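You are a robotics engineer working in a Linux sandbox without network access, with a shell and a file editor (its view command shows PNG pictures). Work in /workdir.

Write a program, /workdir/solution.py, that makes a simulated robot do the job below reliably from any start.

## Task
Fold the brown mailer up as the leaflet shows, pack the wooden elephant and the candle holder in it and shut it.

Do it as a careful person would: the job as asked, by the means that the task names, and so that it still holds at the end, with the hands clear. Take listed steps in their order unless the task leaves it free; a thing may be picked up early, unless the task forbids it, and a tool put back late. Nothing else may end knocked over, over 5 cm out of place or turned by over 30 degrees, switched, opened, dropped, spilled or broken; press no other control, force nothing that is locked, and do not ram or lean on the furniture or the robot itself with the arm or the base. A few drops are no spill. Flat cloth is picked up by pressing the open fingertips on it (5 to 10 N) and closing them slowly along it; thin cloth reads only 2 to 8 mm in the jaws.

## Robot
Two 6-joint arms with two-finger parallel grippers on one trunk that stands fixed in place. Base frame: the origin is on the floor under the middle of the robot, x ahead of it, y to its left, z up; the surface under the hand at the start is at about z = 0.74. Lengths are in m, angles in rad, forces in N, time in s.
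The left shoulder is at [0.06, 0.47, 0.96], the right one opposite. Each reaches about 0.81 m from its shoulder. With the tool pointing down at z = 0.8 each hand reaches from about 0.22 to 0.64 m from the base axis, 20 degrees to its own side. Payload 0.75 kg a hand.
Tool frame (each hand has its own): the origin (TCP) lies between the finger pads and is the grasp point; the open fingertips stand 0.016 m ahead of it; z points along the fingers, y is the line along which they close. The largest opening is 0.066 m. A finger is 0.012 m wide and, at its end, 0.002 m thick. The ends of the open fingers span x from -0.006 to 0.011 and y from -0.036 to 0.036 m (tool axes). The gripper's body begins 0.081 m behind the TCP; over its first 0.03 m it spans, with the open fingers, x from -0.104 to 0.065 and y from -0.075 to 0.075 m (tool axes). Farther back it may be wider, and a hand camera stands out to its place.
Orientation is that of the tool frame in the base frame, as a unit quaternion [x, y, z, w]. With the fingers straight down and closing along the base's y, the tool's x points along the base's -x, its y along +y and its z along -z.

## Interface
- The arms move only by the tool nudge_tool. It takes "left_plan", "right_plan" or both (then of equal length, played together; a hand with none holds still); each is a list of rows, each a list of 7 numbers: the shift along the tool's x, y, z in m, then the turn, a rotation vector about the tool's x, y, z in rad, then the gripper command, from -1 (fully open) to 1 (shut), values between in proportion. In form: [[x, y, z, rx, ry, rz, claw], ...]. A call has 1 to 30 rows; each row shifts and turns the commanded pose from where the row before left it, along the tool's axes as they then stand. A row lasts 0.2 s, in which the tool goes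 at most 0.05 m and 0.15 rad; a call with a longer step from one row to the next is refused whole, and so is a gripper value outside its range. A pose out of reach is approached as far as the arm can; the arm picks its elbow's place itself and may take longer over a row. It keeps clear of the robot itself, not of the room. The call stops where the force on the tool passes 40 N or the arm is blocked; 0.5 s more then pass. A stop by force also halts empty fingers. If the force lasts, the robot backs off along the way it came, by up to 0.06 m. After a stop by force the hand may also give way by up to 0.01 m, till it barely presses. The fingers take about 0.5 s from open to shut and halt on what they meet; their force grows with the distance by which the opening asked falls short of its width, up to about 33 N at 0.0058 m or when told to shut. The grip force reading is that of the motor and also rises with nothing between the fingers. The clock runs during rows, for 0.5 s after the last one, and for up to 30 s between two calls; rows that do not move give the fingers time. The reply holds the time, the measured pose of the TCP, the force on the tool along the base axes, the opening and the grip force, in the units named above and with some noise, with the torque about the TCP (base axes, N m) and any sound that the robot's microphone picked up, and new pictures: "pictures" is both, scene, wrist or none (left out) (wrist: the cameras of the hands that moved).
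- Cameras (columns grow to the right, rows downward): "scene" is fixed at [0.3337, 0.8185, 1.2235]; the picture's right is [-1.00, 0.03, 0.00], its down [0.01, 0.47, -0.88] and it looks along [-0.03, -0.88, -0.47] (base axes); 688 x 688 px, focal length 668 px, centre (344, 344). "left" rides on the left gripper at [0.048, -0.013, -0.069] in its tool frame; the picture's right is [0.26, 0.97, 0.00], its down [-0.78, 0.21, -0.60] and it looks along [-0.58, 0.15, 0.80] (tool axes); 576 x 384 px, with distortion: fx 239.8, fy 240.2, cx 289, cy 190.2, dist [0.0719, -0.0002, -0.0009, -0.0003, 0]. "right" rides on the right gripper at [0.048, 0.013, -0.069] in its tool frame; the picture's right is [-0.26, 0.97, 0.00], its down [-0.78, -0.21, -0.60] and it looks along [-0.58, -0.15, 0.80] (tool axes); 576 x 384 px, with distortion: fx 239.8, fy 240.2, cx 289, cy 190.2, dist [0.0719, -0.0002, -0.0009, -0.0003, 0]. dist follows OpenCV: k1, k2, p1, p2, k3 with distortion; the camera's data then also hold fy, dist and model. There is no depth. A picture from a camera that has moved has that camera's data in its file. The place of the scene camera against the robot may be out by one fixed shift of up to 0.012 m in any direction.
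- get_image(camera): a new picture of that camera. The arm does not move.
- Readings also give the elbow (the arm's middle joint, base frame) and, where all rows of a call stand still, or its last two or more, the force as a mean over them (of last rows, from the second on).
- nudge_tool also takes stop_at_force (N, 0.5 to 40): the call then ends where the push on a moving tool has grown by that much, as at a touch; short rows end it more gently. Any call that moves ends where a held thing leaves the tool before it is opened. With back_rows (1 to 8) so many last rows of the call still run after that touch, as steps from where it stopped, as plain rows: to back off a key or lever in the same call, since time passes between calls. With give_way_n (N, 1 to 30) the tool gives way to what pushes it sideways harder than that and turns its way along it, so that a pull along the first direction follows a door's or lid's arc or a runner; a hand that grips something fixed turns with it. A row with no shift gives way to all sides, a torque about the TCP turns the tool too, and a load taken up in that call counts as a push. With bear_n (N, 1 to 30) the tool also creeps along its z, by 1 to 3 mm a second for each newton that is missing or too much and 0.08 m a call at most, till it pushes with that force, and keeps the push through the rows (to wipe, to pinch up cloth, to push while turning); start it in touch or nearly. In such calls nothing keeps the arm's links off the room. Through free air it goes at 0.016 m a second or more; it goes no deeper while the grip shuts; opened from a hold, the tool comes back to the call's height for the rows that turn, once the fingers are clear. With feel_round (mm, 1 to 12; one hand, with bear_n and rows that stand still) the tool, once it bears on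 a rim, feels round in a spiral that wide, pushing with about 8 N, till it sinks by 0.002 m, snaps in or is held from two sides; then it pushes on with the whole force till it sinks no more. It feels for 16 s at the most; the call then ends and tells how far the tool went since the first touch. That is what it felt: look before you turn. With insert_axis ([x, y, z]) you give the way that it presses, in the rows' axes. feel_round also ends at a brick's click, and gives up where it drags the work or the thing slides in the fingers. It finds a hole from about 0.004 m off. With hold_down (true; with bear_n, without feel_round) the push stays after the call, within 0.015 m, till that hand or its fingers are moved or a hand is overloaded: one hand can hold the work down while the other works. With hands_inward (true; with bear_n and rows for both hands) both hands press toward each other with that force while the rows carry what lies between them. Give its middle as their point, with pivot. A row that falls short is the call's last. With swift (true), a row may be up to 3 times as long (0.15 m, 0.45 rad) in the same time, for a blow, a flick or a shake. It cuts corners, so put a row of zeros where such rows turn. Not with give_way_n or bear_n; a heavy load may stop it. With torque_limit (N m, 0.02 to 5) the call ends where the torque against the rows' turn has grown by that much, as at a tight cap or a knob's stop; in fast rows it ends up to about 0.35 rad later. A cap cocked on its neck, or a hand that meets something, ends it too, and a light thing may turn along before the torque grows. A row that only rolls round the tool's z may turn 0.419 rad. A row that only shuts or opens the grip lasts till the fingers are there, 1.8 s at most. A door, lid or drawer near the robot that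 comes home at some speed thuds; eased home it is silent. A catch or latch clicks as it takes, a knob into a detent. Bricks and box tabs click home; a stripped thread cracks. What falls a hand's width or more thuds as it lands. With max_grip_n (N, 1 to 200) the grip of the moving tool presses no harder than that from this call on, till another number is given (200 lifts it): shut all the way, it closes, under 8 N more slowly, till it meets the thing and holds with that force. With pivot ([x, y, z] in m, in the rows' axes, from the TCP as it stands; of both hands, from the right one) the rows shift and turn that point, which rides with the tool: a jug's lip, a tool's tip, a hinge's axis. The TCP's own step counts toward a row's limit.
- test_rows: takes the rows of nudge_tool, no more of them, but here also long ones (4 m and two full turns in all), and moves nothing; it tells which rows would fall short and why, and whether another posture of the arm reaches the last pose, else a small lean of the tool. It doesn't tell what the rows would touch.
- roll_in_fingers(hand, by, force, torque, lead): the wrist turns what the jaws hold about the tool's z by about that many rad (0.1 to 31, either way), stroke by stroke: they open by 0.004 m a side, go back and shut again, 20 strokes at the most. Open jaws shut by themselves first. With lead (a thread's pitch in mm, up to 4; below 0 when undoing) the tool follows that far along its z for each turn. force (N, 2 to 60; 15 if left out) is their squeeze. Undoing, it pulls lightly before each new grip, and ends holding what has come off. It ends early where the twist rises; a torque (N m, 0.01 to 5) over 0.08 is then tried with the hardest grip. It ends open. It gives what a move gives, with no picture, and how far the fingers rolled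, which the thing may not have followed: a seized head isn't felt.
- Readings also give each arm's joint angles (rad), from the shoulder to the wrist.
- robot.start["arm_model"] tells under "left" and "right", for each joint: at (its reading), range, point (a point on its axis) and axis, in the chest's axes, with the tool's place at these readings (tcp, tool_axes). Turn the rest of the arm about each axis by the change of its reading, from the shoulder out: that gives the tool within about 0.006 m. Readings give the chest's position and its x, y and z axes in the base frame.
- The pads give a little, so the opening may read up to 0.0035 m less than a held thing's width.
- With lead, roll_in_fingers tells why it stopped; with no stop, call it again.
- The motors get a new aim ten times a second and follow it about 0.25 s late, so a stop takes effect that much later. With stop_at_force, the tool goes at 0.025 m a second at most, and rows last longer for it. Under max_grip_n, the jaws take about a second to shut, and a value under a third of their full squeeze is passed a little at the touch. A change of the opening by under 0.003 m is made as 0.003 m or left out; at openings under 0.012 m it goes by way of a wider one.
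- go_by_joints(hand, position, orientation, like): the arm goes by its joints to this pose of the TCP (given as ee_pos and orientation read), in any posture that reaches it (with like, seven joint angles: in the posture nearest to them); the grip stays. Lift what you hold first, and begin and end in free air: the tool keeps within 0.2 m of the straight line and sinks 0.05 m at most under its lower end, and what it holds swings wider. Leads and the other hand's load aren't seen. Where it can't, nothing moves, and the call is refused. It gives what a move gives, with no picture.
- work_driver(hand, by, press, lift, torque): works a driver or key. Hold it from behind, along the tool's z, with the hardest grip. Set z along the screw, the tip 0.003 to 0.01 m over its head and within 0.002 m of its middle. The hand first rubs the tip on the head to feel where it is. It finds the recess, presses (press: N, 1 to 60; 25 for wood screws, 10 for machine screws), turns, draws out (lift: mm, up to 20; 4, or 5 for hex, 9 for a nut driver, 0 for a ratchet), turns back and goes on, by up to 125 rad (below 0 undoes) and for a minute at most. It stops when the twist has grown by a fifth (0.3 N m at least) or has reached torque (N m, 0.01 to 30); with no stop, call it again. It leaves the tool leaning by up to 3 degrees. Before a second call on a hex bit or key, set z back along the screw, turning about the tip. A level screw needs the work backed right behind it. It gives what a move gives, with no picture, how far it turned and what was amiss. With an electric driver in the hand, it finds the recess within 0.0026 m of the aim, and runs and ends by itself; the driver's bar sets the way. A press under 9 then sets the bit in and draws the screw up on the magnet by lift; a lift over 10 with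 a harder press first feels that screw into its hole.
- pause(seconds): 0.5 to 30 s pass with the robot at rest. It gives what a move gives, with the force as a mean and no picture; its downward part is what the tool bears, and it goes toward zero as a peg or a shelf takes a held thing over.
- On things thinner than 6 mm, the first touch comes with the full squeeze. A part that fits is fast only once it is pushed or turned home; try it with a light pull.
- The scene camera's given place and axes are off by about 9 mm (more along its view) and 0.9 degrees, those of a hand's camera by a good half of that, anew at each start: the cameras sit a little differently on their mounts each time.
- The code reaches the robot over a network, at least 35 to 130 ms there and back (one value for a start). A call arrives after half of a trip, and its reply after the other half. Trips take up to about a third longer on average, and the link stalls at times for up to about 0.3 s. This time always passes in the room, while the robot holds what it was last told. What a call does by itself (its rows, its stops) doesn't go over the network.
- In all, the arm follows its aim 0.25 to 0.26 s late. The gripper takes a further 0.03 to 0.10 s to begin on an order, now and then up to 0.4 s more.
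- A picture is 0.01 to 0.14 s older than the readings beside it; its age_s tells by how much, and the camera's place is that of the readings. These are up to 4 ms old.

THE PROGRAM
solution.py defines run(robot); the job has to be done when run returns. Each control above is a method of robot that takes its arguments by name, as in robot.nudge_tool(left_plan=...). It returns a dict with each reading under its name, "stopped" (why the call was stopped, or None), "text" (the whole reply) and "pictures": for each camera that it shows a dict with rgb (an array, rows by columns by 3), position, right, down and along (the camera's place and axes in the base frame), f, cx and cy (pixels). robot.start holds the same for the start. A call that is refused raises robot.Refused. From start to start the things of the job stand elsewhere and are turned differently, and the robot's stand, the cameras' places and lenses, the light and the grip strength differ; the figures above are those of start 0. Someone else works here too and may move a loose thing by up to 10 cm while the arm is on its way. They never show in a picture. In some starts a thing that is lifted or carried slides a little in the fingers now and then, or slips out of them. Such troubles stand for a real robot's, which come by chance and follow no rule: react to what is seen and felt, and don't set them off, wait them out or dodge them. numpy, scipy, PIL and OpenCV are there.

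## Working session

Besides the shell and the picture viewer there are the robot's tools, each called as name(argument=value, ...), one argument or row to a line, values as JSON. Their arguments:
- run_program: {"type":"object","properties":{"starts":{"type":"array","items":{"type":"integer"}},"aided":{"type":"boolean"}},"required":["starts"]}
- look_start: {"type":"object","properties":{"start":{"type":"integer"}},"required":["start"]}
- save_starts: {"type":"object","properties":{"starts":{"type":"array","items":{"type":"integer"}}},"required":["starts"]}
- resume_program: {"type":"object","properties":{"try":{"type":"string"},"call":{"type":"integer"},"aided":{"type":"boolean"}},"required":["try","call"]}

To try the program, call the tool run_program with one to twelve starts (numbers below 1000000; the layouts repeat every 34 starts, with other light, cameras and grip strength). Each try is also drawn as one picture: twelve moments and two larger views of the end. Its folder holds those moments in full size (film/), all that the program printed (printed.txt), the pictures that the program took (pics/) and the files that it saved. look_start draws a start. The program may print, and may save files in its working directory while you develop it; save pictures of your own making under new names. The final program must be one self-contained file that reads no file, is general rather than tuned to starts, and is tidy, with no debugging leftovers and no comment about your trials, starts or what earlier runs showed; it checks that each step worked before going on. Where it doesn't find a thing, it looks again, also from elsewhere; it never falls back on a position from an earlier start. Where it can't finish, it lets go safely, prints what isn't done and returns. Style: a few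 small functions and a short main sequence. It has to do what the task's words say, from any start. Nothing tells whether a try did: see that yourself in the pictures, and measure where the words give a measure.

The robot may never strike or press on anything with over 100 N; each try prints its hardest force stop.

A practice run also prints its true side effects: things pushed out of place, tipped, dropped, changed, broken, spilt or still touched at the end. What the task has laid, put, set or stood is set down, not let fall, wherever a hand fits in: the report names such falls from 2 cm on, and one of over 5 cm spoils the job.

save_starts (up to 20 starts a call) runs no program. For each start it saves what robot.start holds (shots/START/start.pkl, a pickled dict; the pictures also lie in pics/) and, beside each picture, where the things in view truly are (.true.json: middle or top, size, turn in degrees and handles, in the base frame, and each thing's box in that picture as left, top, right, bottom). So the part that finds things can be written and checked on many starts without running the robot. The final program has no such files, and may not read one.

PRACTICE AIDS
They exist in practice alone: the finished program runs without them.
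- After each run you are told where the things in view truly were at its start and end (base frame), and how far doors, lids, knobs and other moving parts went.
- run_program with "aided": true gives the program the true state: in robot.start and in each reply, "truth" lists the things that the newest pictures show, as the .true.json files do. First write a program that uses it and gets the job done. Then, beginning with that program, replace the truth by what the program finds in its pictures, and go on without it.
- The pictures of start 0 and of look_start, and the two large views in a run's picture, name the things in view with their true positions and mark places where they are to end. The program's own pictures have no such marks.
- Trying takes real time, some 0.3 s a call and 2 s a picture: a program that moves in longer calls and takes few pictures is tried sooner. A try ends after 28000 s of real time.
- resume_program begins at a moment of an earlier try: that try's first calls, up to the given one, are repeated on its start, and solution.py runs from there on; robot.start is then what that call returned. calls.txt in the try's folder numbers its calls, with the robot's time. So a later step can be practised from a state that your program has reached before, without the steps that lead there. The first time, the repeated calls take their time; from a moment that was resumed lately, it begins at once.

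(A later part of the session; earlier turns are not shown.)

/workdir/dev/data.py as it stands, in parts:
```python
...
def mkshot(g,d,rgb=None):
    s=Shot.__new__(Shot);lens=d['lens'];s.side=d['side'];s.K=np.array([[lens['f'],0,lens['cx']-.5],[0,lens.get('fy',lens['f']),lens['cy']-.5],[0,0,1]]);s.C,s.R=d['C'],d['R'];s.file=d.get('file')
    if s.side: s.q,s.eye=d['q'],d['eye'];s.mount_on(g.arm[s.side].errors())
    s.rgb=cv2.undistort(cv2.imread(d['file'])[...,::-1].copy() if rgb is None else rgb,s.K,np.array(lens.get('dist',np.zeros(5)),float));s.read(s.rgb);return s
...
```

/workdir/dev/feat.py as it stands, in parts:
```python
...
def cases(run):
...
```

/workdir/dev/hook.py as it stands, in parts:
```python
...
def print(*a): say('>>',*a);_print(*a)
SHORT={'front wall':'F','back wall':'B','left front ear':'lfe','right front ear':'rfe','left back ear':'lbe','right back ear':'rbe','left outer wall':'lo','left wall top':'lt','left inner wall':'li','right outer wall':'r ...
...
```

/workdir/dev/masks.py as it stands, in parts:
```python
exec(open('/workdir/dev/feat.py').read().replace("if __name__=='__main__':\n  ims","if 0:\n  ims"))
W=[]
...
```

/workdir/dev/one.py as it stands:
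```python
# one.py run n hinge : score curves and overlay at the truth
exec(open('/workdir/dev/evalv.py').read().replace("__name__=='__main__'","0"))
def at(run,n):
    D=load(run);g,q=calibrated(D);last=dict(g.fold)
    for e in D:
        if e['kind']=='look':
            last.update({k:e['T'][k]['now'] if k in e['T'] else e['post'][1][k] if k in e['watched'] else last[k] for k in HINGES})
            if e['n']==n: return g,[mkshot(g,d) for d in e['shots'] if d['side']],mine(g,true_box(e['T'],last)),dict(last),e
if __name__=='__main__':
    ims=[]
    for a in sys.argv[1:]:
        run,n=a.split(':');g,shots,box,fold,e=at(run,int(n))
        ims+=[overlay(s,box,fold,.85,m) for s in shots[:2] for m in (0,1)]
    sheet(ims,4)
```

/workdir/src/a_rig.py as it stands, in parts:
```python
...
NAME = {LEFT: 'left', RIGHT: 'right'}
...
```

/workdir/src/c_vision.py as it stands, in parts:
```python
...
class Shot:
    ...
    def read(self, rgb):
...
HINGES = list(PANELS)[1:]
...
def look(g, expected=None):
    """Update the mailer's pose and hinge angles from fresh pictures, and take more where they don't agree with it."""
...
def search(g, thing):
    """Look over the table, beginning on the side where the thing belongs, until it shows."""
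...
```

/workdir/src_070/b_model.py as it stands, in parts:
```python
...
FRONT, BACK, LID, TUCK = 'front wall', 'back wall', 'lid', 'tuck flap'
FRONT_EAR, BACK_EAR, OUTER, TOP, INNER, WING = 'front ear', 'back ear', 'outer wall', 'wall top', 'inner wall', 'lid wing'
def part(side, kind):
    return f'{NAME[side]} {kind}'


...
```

```bash
cd /workdir; cat > dev/relook.py <<'E'
# relook.py run:n ... : replays look() offline on the saved pictures of that look (as many as it asks for and were taken)
exec(open('/workdir/dev/feat.py').read().replace("if __name__=='__main__':\n  ims","if 0:\n  ims"))
class Out(Exception): pass
def replay(g,e,tb,tf,before,show=True):
    pool=[mkshot(g,d) for d in e['shots']];Q=[]
    def sf(g,side,*views):
        if len(pool)<len(views): raise Out
        return [pool.pop(0) for _ in views]
    fe=fit_edges
    def f(*a): Q.append(fe(*a));return Q[-1]
    globals().update(shoot_from=sf,fit_edges=f)
    g.locked={k:0 for sd in NAME if before[part(sd,INNER)]>80 for k in(FRONT,BACK,*[part(sd,x) for x in(OUTER,TOP,INNER,FRONT_EAR,BACK_EAR)])}
    g.box,g.fold,g.holder=e['prior'][0],dict(e['prior'][1]),e['holder'];t=time.time();end=''
    try: look(g,e['watched'])
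    except (Out,Unfinished) as x: end=type(x).__name__
    globals().update(fit_edges=fe)
    bad=[f"{SHORT[k]}{'*'*(k in e['watched'])}={g.fold[k]:.0f}/{tf[k]:.0f}" for k in HINGES if abs(g.fold[k]-tf[k])>(5 if k in e['watched'] else 8) and k in e['T'] and k not in g.locked]
    if show or bad or end or len(Q)>1: print(e['n'],np.round(Q,2),end,((g.box-tb)*[1000,1000,57.3]).round(1),*bad,'%.0fs'%(time.time()-t))
if __name__=='__main__':
  for a in sys.argv[1:]:
    run,_,n=a.partition(':');print('==',a)
    for c in cases(run):
        if not n or c[1]['n']==int(n): replay(*c,show=bool(n))
E
python dev/relook.py 071_start12:441 071_start9:747 071_start13:267 071_start13:304; grep -l 'q46,46' runs/07*/out.txt; python dev/one.py 071_start12:441 071_start9:747 071_start13:267
```

```text
== 071_start12:441
441 [0.92]  [1.  0.3 0. ] 1s
== 071_start9:747
747 [0.86]  [1.1 0.9 0.3] 1s
== 071_start13:267
267 [0.79]  [-1.6  0.1  0.1] tk=-1/-35 2s
== 071_start13:304
304 [0.41 0.42 0.75]  [ 1.1  2.2 -0.7] lbe*=-0/-6 lt=125/0 li=9/-0 33s
runs/071_start2/out.txt
```

View /workdir/pics/a.png

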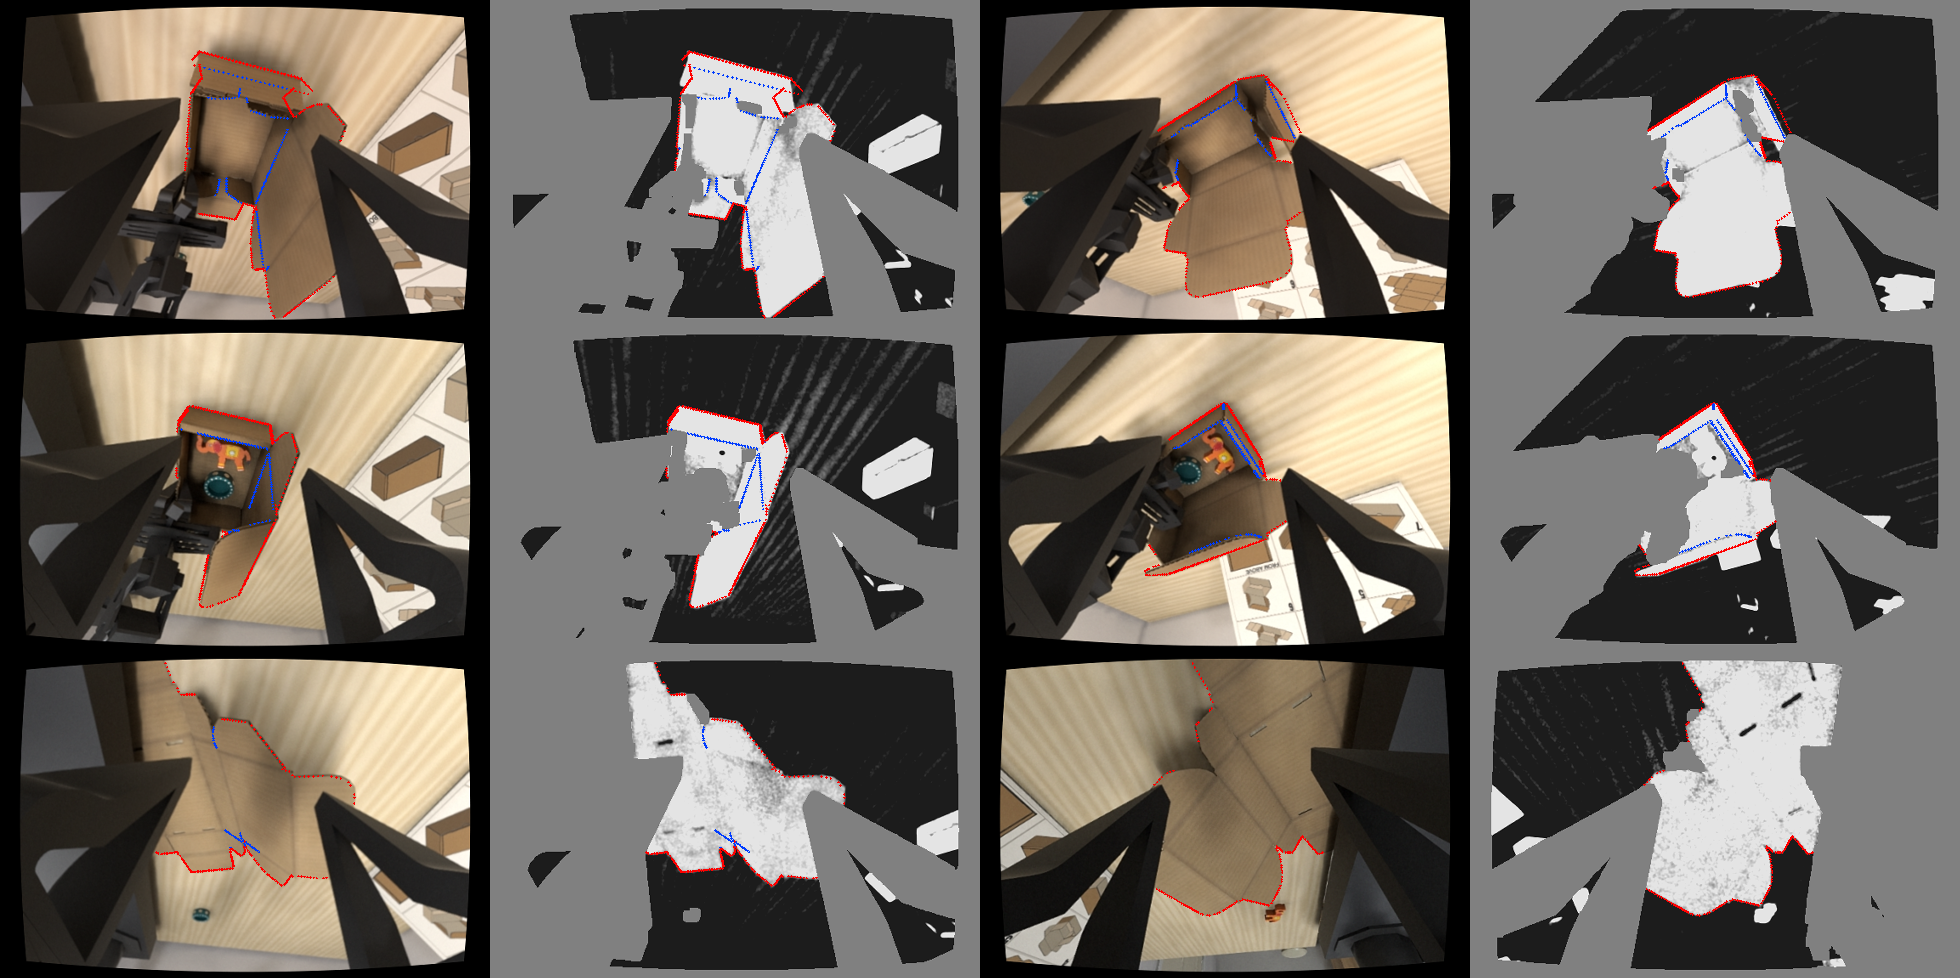

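```bash
cd /workdir; cat > dev/lags.py <<'E'
# lags.py run [site] : spread of the lag and force at each call site
import sys,glob,re,collections,numpy as np
S=collections.defaultdict(list)
for f in glob.glob(f'/workdir/runs/{sys.argv[1]}*/all.txt'):
    for l in open(f):
        for m in re.finditer(r'\|([lr]) e\[([^\]]*)\] F\[([^\]]*)\]',l):
            S[l.split()[1]+m[1]].append([*map(int,m[2].split()),*map(int,m[3].split())])
for k,v in sorted(S.items(),key=lambda kv:int(kv[0].split(':')[1][:-1])):
    if len(sys.argv)<3 or re.search(sys.argv[2],k):
        v=np.array(v);print(k,len(v),'lag',np.percentile(np.linalg.norm(v[:,:3],axis=1),[50,90,100]).round(),'z',v[:,2].min(),v[:,2].max(),'F',np.percentile(np.linalg.norm(v[:,3:],axis=1),[0,50,90,100]).round())
E
python dev/lags.py 071
```

```text
look:682l 123 lag [1. 2. 3.] z 0 2 F [ 0.  6. 11. 13.]
look:682r 151 lag [1. 2. 3.] z -1 2 F [ 1.  7. 11. 14.]
pinned:762r 46 lag [2. 3. 3.] z -1 1 F [ 3.  9. 12. 14.]
pinned:763r 61 lag [ 2.  6. 74.] z -1 74 F [ 1. 25. 35. 40.]
pinned:765r 52 lag [ 2.  4. 93.] z -80 92 F [ 3.  6. 14. 14.]
slide:783l 38 lag [1. 2. 3.] z -2 2 F [ 2.  4.  9. 11.]
slide:783r 38 lag [2. 3. 3.] z -1 1 F [ 1.  6.  9. 11.]
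slide:784l 38 lag [2. 3. 4.] z 0 4 F [14. 19. 29. 33.]
slide:784r 38 lag [3. 5. 5.] z 1 5 F [12. 20. 31. 37.]
slide:790l 38 lag [6. 7. 9.] z 0 4 F [ 3. 20. 25. 26.]
slide:790r 38 lag [6. 7. 7.] z 1 5 F [10. 21. 25. 27.]
slide:791l 38 lag [2. 3. 4.] z -3 2 F [5. 6. 7. 8.]
slide:791r 38 lag [2. 3. 4.] z -4 2 F [5. 6. 7. 7.]
hold_front:814l 18 lag [2. 3. 3.] z 0 1 F [ 3. 10. 12. 13.]
hold_front:814r 9 lag [2. 2. 2.] z 0 1 F [ 7. 10. 12. 12.]
hold_front:815l 27 lag [1. 2. 2.] z -1 1 F [3. 5. 5. 6.]
hold_front:815r 18 lag [1. 2. 2.] z -2 2 F [3. 4. 5. 5.]
hold_front:816l 27 lag [ 1. 10. 12.] z -2 9 F [ 2.  6. 14. 14.]
hold_front:816r 18 lag [ 4. 10. 14.] z -2 11 F [ 3.  9. 13. 15.]
hold_front:822l 27 lag [ 2. 10. 11.] z -2 9 F [ 6. 13. 17. 18.]
hold_front:822r 18 lag [ 3.  9. 14.] z -2 11 F [ 5. 13. 18. 20.]
let_go:833l 27 lag [1. 6. 7.] z -5 1 F [ 5. 12. 13. 13.]
let_go:833r 18 lag [4. 7. 7.] z -6 1 F [11. 12. 13. 14.]
withdraw:848l 33 lag [ 3.  8. 11.] z -10 8 F [ 3.  6.  9. 12.]
withdraw:848r 42 lag [3. 6. 7.] z -6 1 F [ 0.  6.  9. 12.]
prise:867l 21 lag [2. 3. 3.] z -1 1 F [18. 25. 34. 35.]
prise:867r 21 lag [3. 5. 5.] z -1 5 F [24. 29. 32. 34.]
prise:869l 21 lag [5. 7. 9.] z -2 9 F [ 4. 21. 25. 26.]
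prise:869r 21 lag [3. 5. 8.] z -1 5 F [ 6. 26. 27. 29.]
prise:870l 20 lag [2. 4. 6.] z -2 4 F [5. 6. 7. 8.]
prise:870r 20 lag [3. 5. 6.] z -1 5 F [21. 24. 26. 29.]
raise_back:898l 12 lag [2. 2. 3.] z -2 -1 F [ 8.  9. 11. 12.]
raise_back:899l 24 lag [ 69. 135. 136.] z -31 1 F [ 2.  8. 12. 12.]
raise_back:901l 12 lag [1. 2. 2.] z -1 1 F [ 9. 11. 12. 13.]
crease_back:914l 11 lag [1. 2. 2.] z -2 1 F [ 3.  5. 10. 11.]
crease_back:915l 11 lag [30. 33. 51.] z 24 39 F [24. 25. 31. 36.]
crease_back:917l 11 lag [ 2.  3. 13.] z 0 12 F [ 9. 12. 13. 13.]
raise_front:932l 9 lag [1. 2. 2.] z -1 1 F [3. 4. 4. 5.]
raise_front:934l 9 lag [2. 3. 3.] z 0 3 F [7. 8. 9. 9.]
raise_front:935l 9 lag [1. 2. 2.] z 0 2 F [3. 4. 6. 6.]
raise_front:936l 9 lag [8. 8. 9.] z -5 -3 F [6. 8. 8. 8.]
raise_front:938l 9 lag [1. 2. 3.] z -2 0 F [ 9. 10. 11. 12.]
raise_front:939l 9 lag [3. 4. 4.] z -1 -1 F [ 8.  9. 11. 11.]
raise_front:940l 9 lag [ 9. 10. 11.] z -6 -3 F [ 9. 11. 13. 13.]
raise_front:942l 9 lag [1. 3. 4.] z -2 0 F [ 8. 10. 11. 12.]
fold_ear:964r 18 lag [1. 2. 2.] z -2 1 F [ 2.  6. 13. 14.]
fold_ear:964l 18 lag [1. 2. 2.] z -2 0 F [ 2.  5. 13. 15.]
fold_ear:965r 18 lag [3. 5. 6.] z -4 0 F [ 8. 10. 12. 12.]
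fold_ear:965l 18 lag [2. 3. 3.] z -2 0 F [ 8. 10. 11. 12.]
fold_ear:967r 18 lag [1. 3. 4.] z -4 0 F [ 9. 10. 11. 12.]
fold_ear:967l 18 lag [2. 2. 2.] z -2 1 F [ 9. 11. 12. 12.]
square_back:979l 9 lag [3. 4. 4.] z 1 2 F [12. 14. 15. 16.]
square_back:980l 9 lag [3. 5. 5.] z -1 1 F [ 9. 11. 13. 14.]
square_back:981l 9 lag [1. 2. 2.] z -2 1 F [10. 11. 13. 15.]
raise_side:1002r 9 lag [3. 6. 6.] z 0 5 F [4. 5. 7. 8.]
raise_side:1002l 9 lag [1. 2. 2.] z -2 1 F [5. 7. 7. 7.]
raise_side:1003l 9 lag [3. 4. 5.] z -2 0 F [ 8.  9. 10. 10.]
raise_side:1003r 9 lag [2. 4. 4.] z -2 0 F [ 7.  8.  9. 10.]
raise_side:1004r 9 lag [ 7.  8. 11.] z -6 10 F [13. 21. 27. 30.]
raise_side:1004l 9 lag [1. 2. 2.] z -2 0 F [16. 18. 19. 20.]
raise_side:1005l 9 lag [2. 3. 3.] z -2 1 F [ 8.  9. 11. 11.]
raise_side:1005r 9 lag [1. 2. 2.] z -2 0 F [ 8.  9. 10. 10.]
raise_side:1006l 9 lag [3. 5. 7.] z 2 6 F [4. 5. 8. 8.]
raise_side:1006r 9 lag [3. 3. 3.] z 1 3 F [ 8.  9. 10. 11.]
raise_side:1008l 9 lag [1. 2. 2.] z -2 -1 F [ 9. 10. 11. 11.]
raise_side:1008r 9 lag [1. 3. 4.] z -3 0 F [ 9. 10. 11. 12.]
roll_side:1025l 9 lag [2. 3. 3.] z -2 1 F [5. 8. 9. 9.]
roll_side:1025r 9 lag [2. 3. 4.] z -2 1 F [7. 8. 9. 9.]
roll_side:1026l 18 lag [4. 7. 8.] z -1 5 F [ 5. 10. 12. 12.]
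roll_side:1026r 19 lag [5. 7. 7.] z 0 6 F [ 6. 11. 12. 28.]
roll_side:1028l 23 lag [2. 6. 8.] z -2 2 F [ 0. 15. 18. 19.]
roll_side:1028r 23 lag [ 2.  7. 11.] z -6 10 F [ 1. 13. 22. 24.]
roll_side:1030l 9 lag [2. 3. 4.] z -2 2 F [ 3.  7.  9. 10.]
roll_side:1030r 9 lag [1. 2. 2.] z 0 2 F [ 2.  9. 10. 10.]
roll_side:1031l 9 lag [2. 3. 5.] z -2 2 F [4. 7. 9. 9.]
roll_side:1031r 9 lag [1. 2. 2.] z 0 2 F [ 2.  7.  9. 10.]
roll_side:1032l 9 lag [1. 3. 4.] z -1 2 F [12. 19. 21. 22.]
roll_side:1032r 9 lag [1. 2. 2.] z 0 2 F [14. 20. 20. 21.]
roll_side:1033l 9 lag [5. 5. 7.] z -5 -1 F [ 6.  9. 12. 12.]
roll_side:1033r 9 lag [4. 5. 5.] z -4 -1 F [ 8. 10. 12. 12.]
roll_side:1034l 9 lag [4. 6. 6.] z -5 0 F [ 8.  9. 10. 11.]
roll_side:1034r 9 lag [5. 6. 6.] z -5 -1 F [ 8.  9. 10. 10.]
roll_side:1035l 9 lag [4. 5. 5.] z -3 -1 F [19. 23. 27. 27.]
roll_side:1035r 9 lag [3. 4. 5.] z -3 0 F [19. 24. 26. 26.]
roll_side:1036l 9 lag [5. 7. 7.] z -6 1 F [10. 11. 12. 12.]
roll_side:1036r 9 lag [5. 7. 9.] z -7 -1 F [ 9. 11. 11. 11.]
pick:1058r 28 lag [2. 3. 3.] z 0 1 F [ 2.  4.  9. 10.]
pick:1058l 27 lag [1. 2. 2.] z -1 1 F [ 2.  4. 11. 15.]
pick:1065r 25 lag [2. 3. 3.] z -1 3 F [2. 4. 5. 6.]
pick:1065l 21 lag [ 1.  4. 14.] z -1 13 F [ 3.  4.  6. 22.]
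pick:1066r 25 lag [1. 2. 2.] z -2 2 F [ 3.  6.  9. 11.]
pick:1066l 20 lag [ 2.  2. 17.] z -2 13 F [3. 5. 7. 7.]
set_aside:1076r 12 lag [2. 3. 3.] z 0 2 F [ 3.  5.  6. 12.]
set_aside:1076l 9 lag [2. 3. 3.] z 0 1 F [4. 5. 5. 6.]
set_aside:1077r 12 lag [1. 3. 4.] z 0 1 F [1. 3. 5. 5.]
set_aside:1077l 9 lag [2. 2. 3.] z -1 1 F [2. 3. 4. 4.]
set_aside:1078r 12 lag [2. 2. 2.] z -2 1 F [6. 7. 8. 8.]
set_aside:1078l 9 lag [2. 4. 4.] z -2 0 F [6. 7. 8. 8.]
pack:1089r 10 lag [2. 3. 3.] z -2 1 F [7. 7. 8. 8.]
pack:1089l 10 lag [1. 3. 3.] z -3 1 F [5. 8. 8. 9.]
pack:1092r 12 lag [  2.   4. 210.] z -60 1 F [2. 6. 7. 7.]
pack:1092l 15 lag [ 2. 51. 53.] z -39 0 F [3. 6. 6. 7.]
pack:1096r 9 lag [1. 2. 2.] z -1 2 F [ 7.  9. 15. 17.]
pack:1096l 9 lag [2. 2. 2.] z -1 2 F [ 4.  8. 11. 12.]
pack:1097r 9 lag [2. 3. 3.] z -2 2 F [ 0.  6.  9. 15.]
pack:1097l 9 lag [2. 4. 5.] z -4 1 F [ 1.  7. 11. 13.]
pack:1098r 9 lag [2. 4. 5.] z -1 5 F [ 4.  5.  7. 10.]
pack:1098l 9 lag [1. 4. 4.] z 0 3 F [4. 6. 6. 7.]
fold_wing:1115r 9 lag [1. 1. 1.] z -1 0 F [3. 7. 9. 9.]
fold_wing:1115l 9 lag [1. 1. 1.] z -1 0 F [3. 8. 9. 9.]
fold_wing:1116r 9 lag [2. 4. 5.] z -3 1 F [11. 12. 13. 14.]
fold_wing:1116l 9 lag [1. 2. 3.] z -3 0 F [11. 11. 13. 13.]
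fold_wing:1117l 18 lag [4. 5. 5.] z -3 1 F [ 1.  8. 12. 12.]
fold_wing:1117r 18 lag [4. 6. 7.] z -2 0 F [ 1.  7. 12. 12.]
fold_wing:1118r 14 lag [2. 6. 6.] z -2 -1 F [ 1.  8. 11. 11.]
fold_wing:1118l 14 lag [3. 4. 4.] z -2 1 F [ 1.  9. 10. 11.]
fold_wing:1120r 9 lag [1. 5. 5.] z -5 1 F [10. 11. 11. 12.]
fold_wing:1120l 9 lag [1. 4. 6.] z -6 1 F [10. 10. 12. 12.]
fold_tuck:1134l 9 lag [1. 1. 1.] z -1 1 F [ 6.  8. 10. 10.]
fold_tuck:1135l 9 lag [1. 2. 2.] z -2 1 F [ 9. 10. 11. 12.]
fold_tuck:1136l 9 lag [2. 3. 3.] z -2 1 F [ 4.  8. 10. 11.]
fold_tuck:1137l 9 lag [5. 5. 5.] z -2 0 F [ 6.  8. 10. 10.]
fold_tuck:1139l 9 lag [3. 4. 5.] z -5 -1 F [ 9. 10. 11. 11.]
shut:1179l 9 lag [2. 4. 5.] z -4 1 F [ 4. 19. 21. 22.]
shut:1180l 15 lag [3. 4. 4.] z 1 4 F [ 1.  3. 10. 11.]
shut:1180r 6 lag [3. 4. 4.] z -3 -2 F [3. 5. 7. 9.]
shut:1181l 9 lag [6. 7. 7.] z -7 -2 F [ 7.  9. 10. 11.]
shut:1182l 9 lag [ 7.  9. 10.] z -9 -4 F [3. 5. 7. 8.]
shut:1186l 9 lag [4. 6. 7.] z -4 -2 F [13. 17. 20. 20.]
shut:1188l 9 lag [4. 5. 5.] z -5 -2 F [6. 6. 6. 7.]
```

```bash
cd /workdir; grep -h 'prise:867\|prise:869' runs/071*/all.txt | sed 's/stopped.*||//; s/  */ /g' | cut -c1-110 | paste - - | cut -c1-230; grep -h 'hold_front:816' runs/071_start[0-3]/all.txt | cut -c1-100
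```

```text
#158 prise:867 |l e[-1 3 0] F[-4 21 12] w66 |r e[-1 1 5] F[-11 -18 26] w0 || 	#159 prise:869 |l e[1 1 5] F[-9 19 11] w66 |r e[0 2 5] F[ -2 -11 25] w0 || lw=51
#275 prise:867 |l e[-1 1 0] F[-5 21 11] w66 |r e[-1 -1 1] F[ -4 -17 25] w0 || 	#276 prise:869 |l e[-2 0 5] F[-5 14 10] w66 |r e[-1 -1 1] F[ -6 -13 22] w0 || lfe=54
#181 prise:867 |l e[0 2 1] F[-4 22 11] w66 |r e[0 0 3] F[ -3 -15 22] w0 || 	#182 prise:869 |l e[1 2 3] F[-8 18 9] w66 |r e[1 1 2] F[ -5 -11 23] w0 || lw=46
#316 prise:867 |l e[0 1 1] F[-4 18 12] w66 |r e[-1 0 -1] F[ -1 -11 23] w0 || 	#317 prise:869 |l e[0 1 4] F[-4 15 9] w66 |r e[-1 0 -1] F[ 1 -5 22] w0 || lfe=51
#158 prise:867 |l e[0 3 0] F[-10 26 12] w66 |r e[0 1 5] F[ -7 -18 24] w0 || 	#159 prise:869 |l e[0 4 3] F[-10 20 9] w66 |r e[0 1 5] F[ -1 -10 24] w0 || lw=46
#293 prise:867 |l e[0 3 1] F[-7 24 12] w66 |r e[0 0 1] F[ -7 -19 25] w0 || 	#294 prise:869 |l e[0 2 5] F[-6 16 9] w66 |r e[0 0 1] F[ 2 -6 26] w0 || lfe=53
#158 prise:867 |l e[0 3 0] F[-13 29 11] w66 |r e[-1 1 4] F[ -4 -15 25] w0 || 	#159 prise:869 |l e[0 0 7] F[-11 20 13] w66 |r e[-1 1 4] F[-11 -13 23] w0 || lw=53
#277 prise:867 |l e[-1 2 0] F[-3 18 10] w66 |r e[-1 -1 1] F[ -7 -19 22] w0 || 	#278 prise:869 |l e[-1 -1 6] F[-4 12 8] w66 |r e[ 0 -1 1] F[-1 -8 24] w0 || lfe=55
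#135 prise:867 |l e[-1 2 0] F[-13 26 12] w66 |r e[0 0 5] F[ -7 -18 24] w0 || 	#136 prise:869 |l e[-1 7 -2] F[-8 20 6] w66 |r e[0 1 5] F[ -3 -11 23] w0 || lw=39
#255 prise:867 |l e[0 3 1] F[-4 18 16] w66 |r e[0 1 1] F[ 0 -9 23] w0 || 	#256 prise:869 |l e[0 3 3] F[-7 18 10] w66 |r e[1 1 1] F[ 1 -4 24] w0 || lfe=50
#180 prise:867 |l e[0 3 1] F[-3 21 11] w66 |r e[1 2 5] F[ -2 -13 23] w0 || 	#181 prise:869 |l e[ 0 -1 8] F[-9 17 10] w66 |r e[1 3 5] F[ -6 -10 20] w0 || lw=53
#213 prise:867 |l e[0 3 1] F[-4 22 13] w66 |r e[0 1 5] F[-10 -20 26] w0 || 	#214 prise:869 |l e[1 6 1] F[-10 21 9] w66 |r e[0 1 5] F[ -5 -13 25] w0 || lw=42
#132 prise:867 |l e[-1 1 -1] F[-11 25 12] w66 |r e[ 0 -1 4] F[ -6 -17 22] w0 || 	#133 prise:869 |l e[-1 5 -1] F[-8 18 7] w66 |r e[0 0 3] F[ -5 -11 23] w0 || lw=42
#285 prise:867 |l e[-1 0 0] F[-4 16 8] w66 |r e[ 0 -1 1] F[ -7 -20 21] w0 || 	#286 prise:869 |l e[-1 2 1] F[-4 14 7] w66 |r e[ 0 -1 0] F[ 1 -6 25] w0 || lfe=49
#184 prise:867 |l e[-1 2 1] F[-5 22 13] w66 |r e[0 2 4] F[ -2 -15 25] w0 || 	#185 prise:869 |l e[-1 3 1] F[-3 2 1] w66 |r e[-3 6 5] F[4 4 3] w0 lw=15
#181 prise:867 |l e[0 2 1] F[-11 26 11] w66 |r e[1 2 5] F[ -1 -12 27] w0 || 	#182 prise:869 |l e[ 0 -3 9] F[-9 15 9] w66 |r e[1 2 5] F[ -7 -12 22] w0 || lw=56
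#298 prise:867 |l e[-1 0 1] F[-5 18 11] w66 |r e[-1 0 2] F[ -6 -16 23] w0 || 	#299 prise:869 |l e[-1 2 3] F[-4 14 8] w66 |r e[-1 0 1] F[ 0 -7 24] w0 || lfe=50
#132 prise:867 |l e[-1 2 1] F[-14 29 14] w66 |r e[0 0 4] F[ -4 -16 22] w0 || 	#133 prise:869 |l e[0 4 2] F[-11 19 10] w66 |r e[0 0 4] F[ -3 -12 23] w0 || lw=44
#249 prise:867 |l e[0 2 1] F[-6 18 12] w66 |r e[0 0 1] F[ -4 -14 25] w0 || 	#250 prise:869 |l e[-1 1 6] F[-5 16 11] w66 |r e[0 0 1] F[ 1 -7 26] w0 || lfe=54
#181 prise:867 |l e[-1 2 1] F[-13 29 12] w66 |r e[-1 1 3] F[ -5 -14 23] w0 || 	#182 prise:869 |l e[0 2 3] F[-11 20 9] w66 |r e[-1 2 3] F[-2 -9 22] w0 || lw=46
#298 prise:867 |l e[-1 1 1] F[-7 18 11] w66 |r e[0 0 0] F[ -2 -10 22] w0 || 	#299 prise:869 |l e[-1 5 1] F[-6 18 9] w66 |r e[0 0 0] F[ 1 -5 22] w0 || lfe=47
#325 hold_front:816 |l e[ 3 -2  7] F[-6  9  8] w4  || F=81
#381 hold_front:816 |r e[2 3 5] F[-7 -8  7] w2  || F=89
#495 hold_front:816 |l e[0 0 0] F[ 6 -6  4] w2  || 
#619 hold_front:816 |l e[-1  0 -1] F[ 3 -4  1] w2  || 
#663 hold_front:816 |r e[ 0  0 -1] F[6 7 5] w2  || 
#366 hold_front:816 |l e[ 6 -4  9] F[-5  8 10] w4  || F=80
#422 hold_front:816 |r e[4 2 8] F[-5 -8  7] w4  || F=79
#536 hold_front:816 |l e[ 0  0 -1] F[ 4 -4  3] w2  || 
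#690 hold_front:816 |l e[ 0 -1  0] F[ 3 -3  3] w2  || 
#734 hold_front:816 |r e[ 1  0 -2] F[2 3 1] w2  || 
#335 hold_front:816 |l e[ 6 -3  9] F[-3  6  8] w4  || F=79
#391 hold_front:816 |r e[5 3 8] F[-3 -5  6] w3  || F=82
#514 hold_front:816 |l e[-1 -1  0] F[ 3 -5  5] w2  || 
#669 hold_front:816 |l e[-1  0  0] F[ 6 -6  5] w2  || 
#713 hold_front:816 |r e[-1 -1 -1] F[3 3 3] w2  || 
#348 hold_front:816 |l e[ 6 -2  8] F[-4  7  8] w3  || F=83
#404 hold_front:816 |r e[3 3 7] F[-3 -6  6] w2  || F=86
#518 hold_front:816 |l e[ 0 -1 -1] F[ 5 -5  4] w2  || 
#642 hold_front:816 |l e[-1  1  0] F[ 2 -4  3] w2  || B=90
#687 hold_front:816 |r e[0 2 0] F[2 2 2] w2  || 
```

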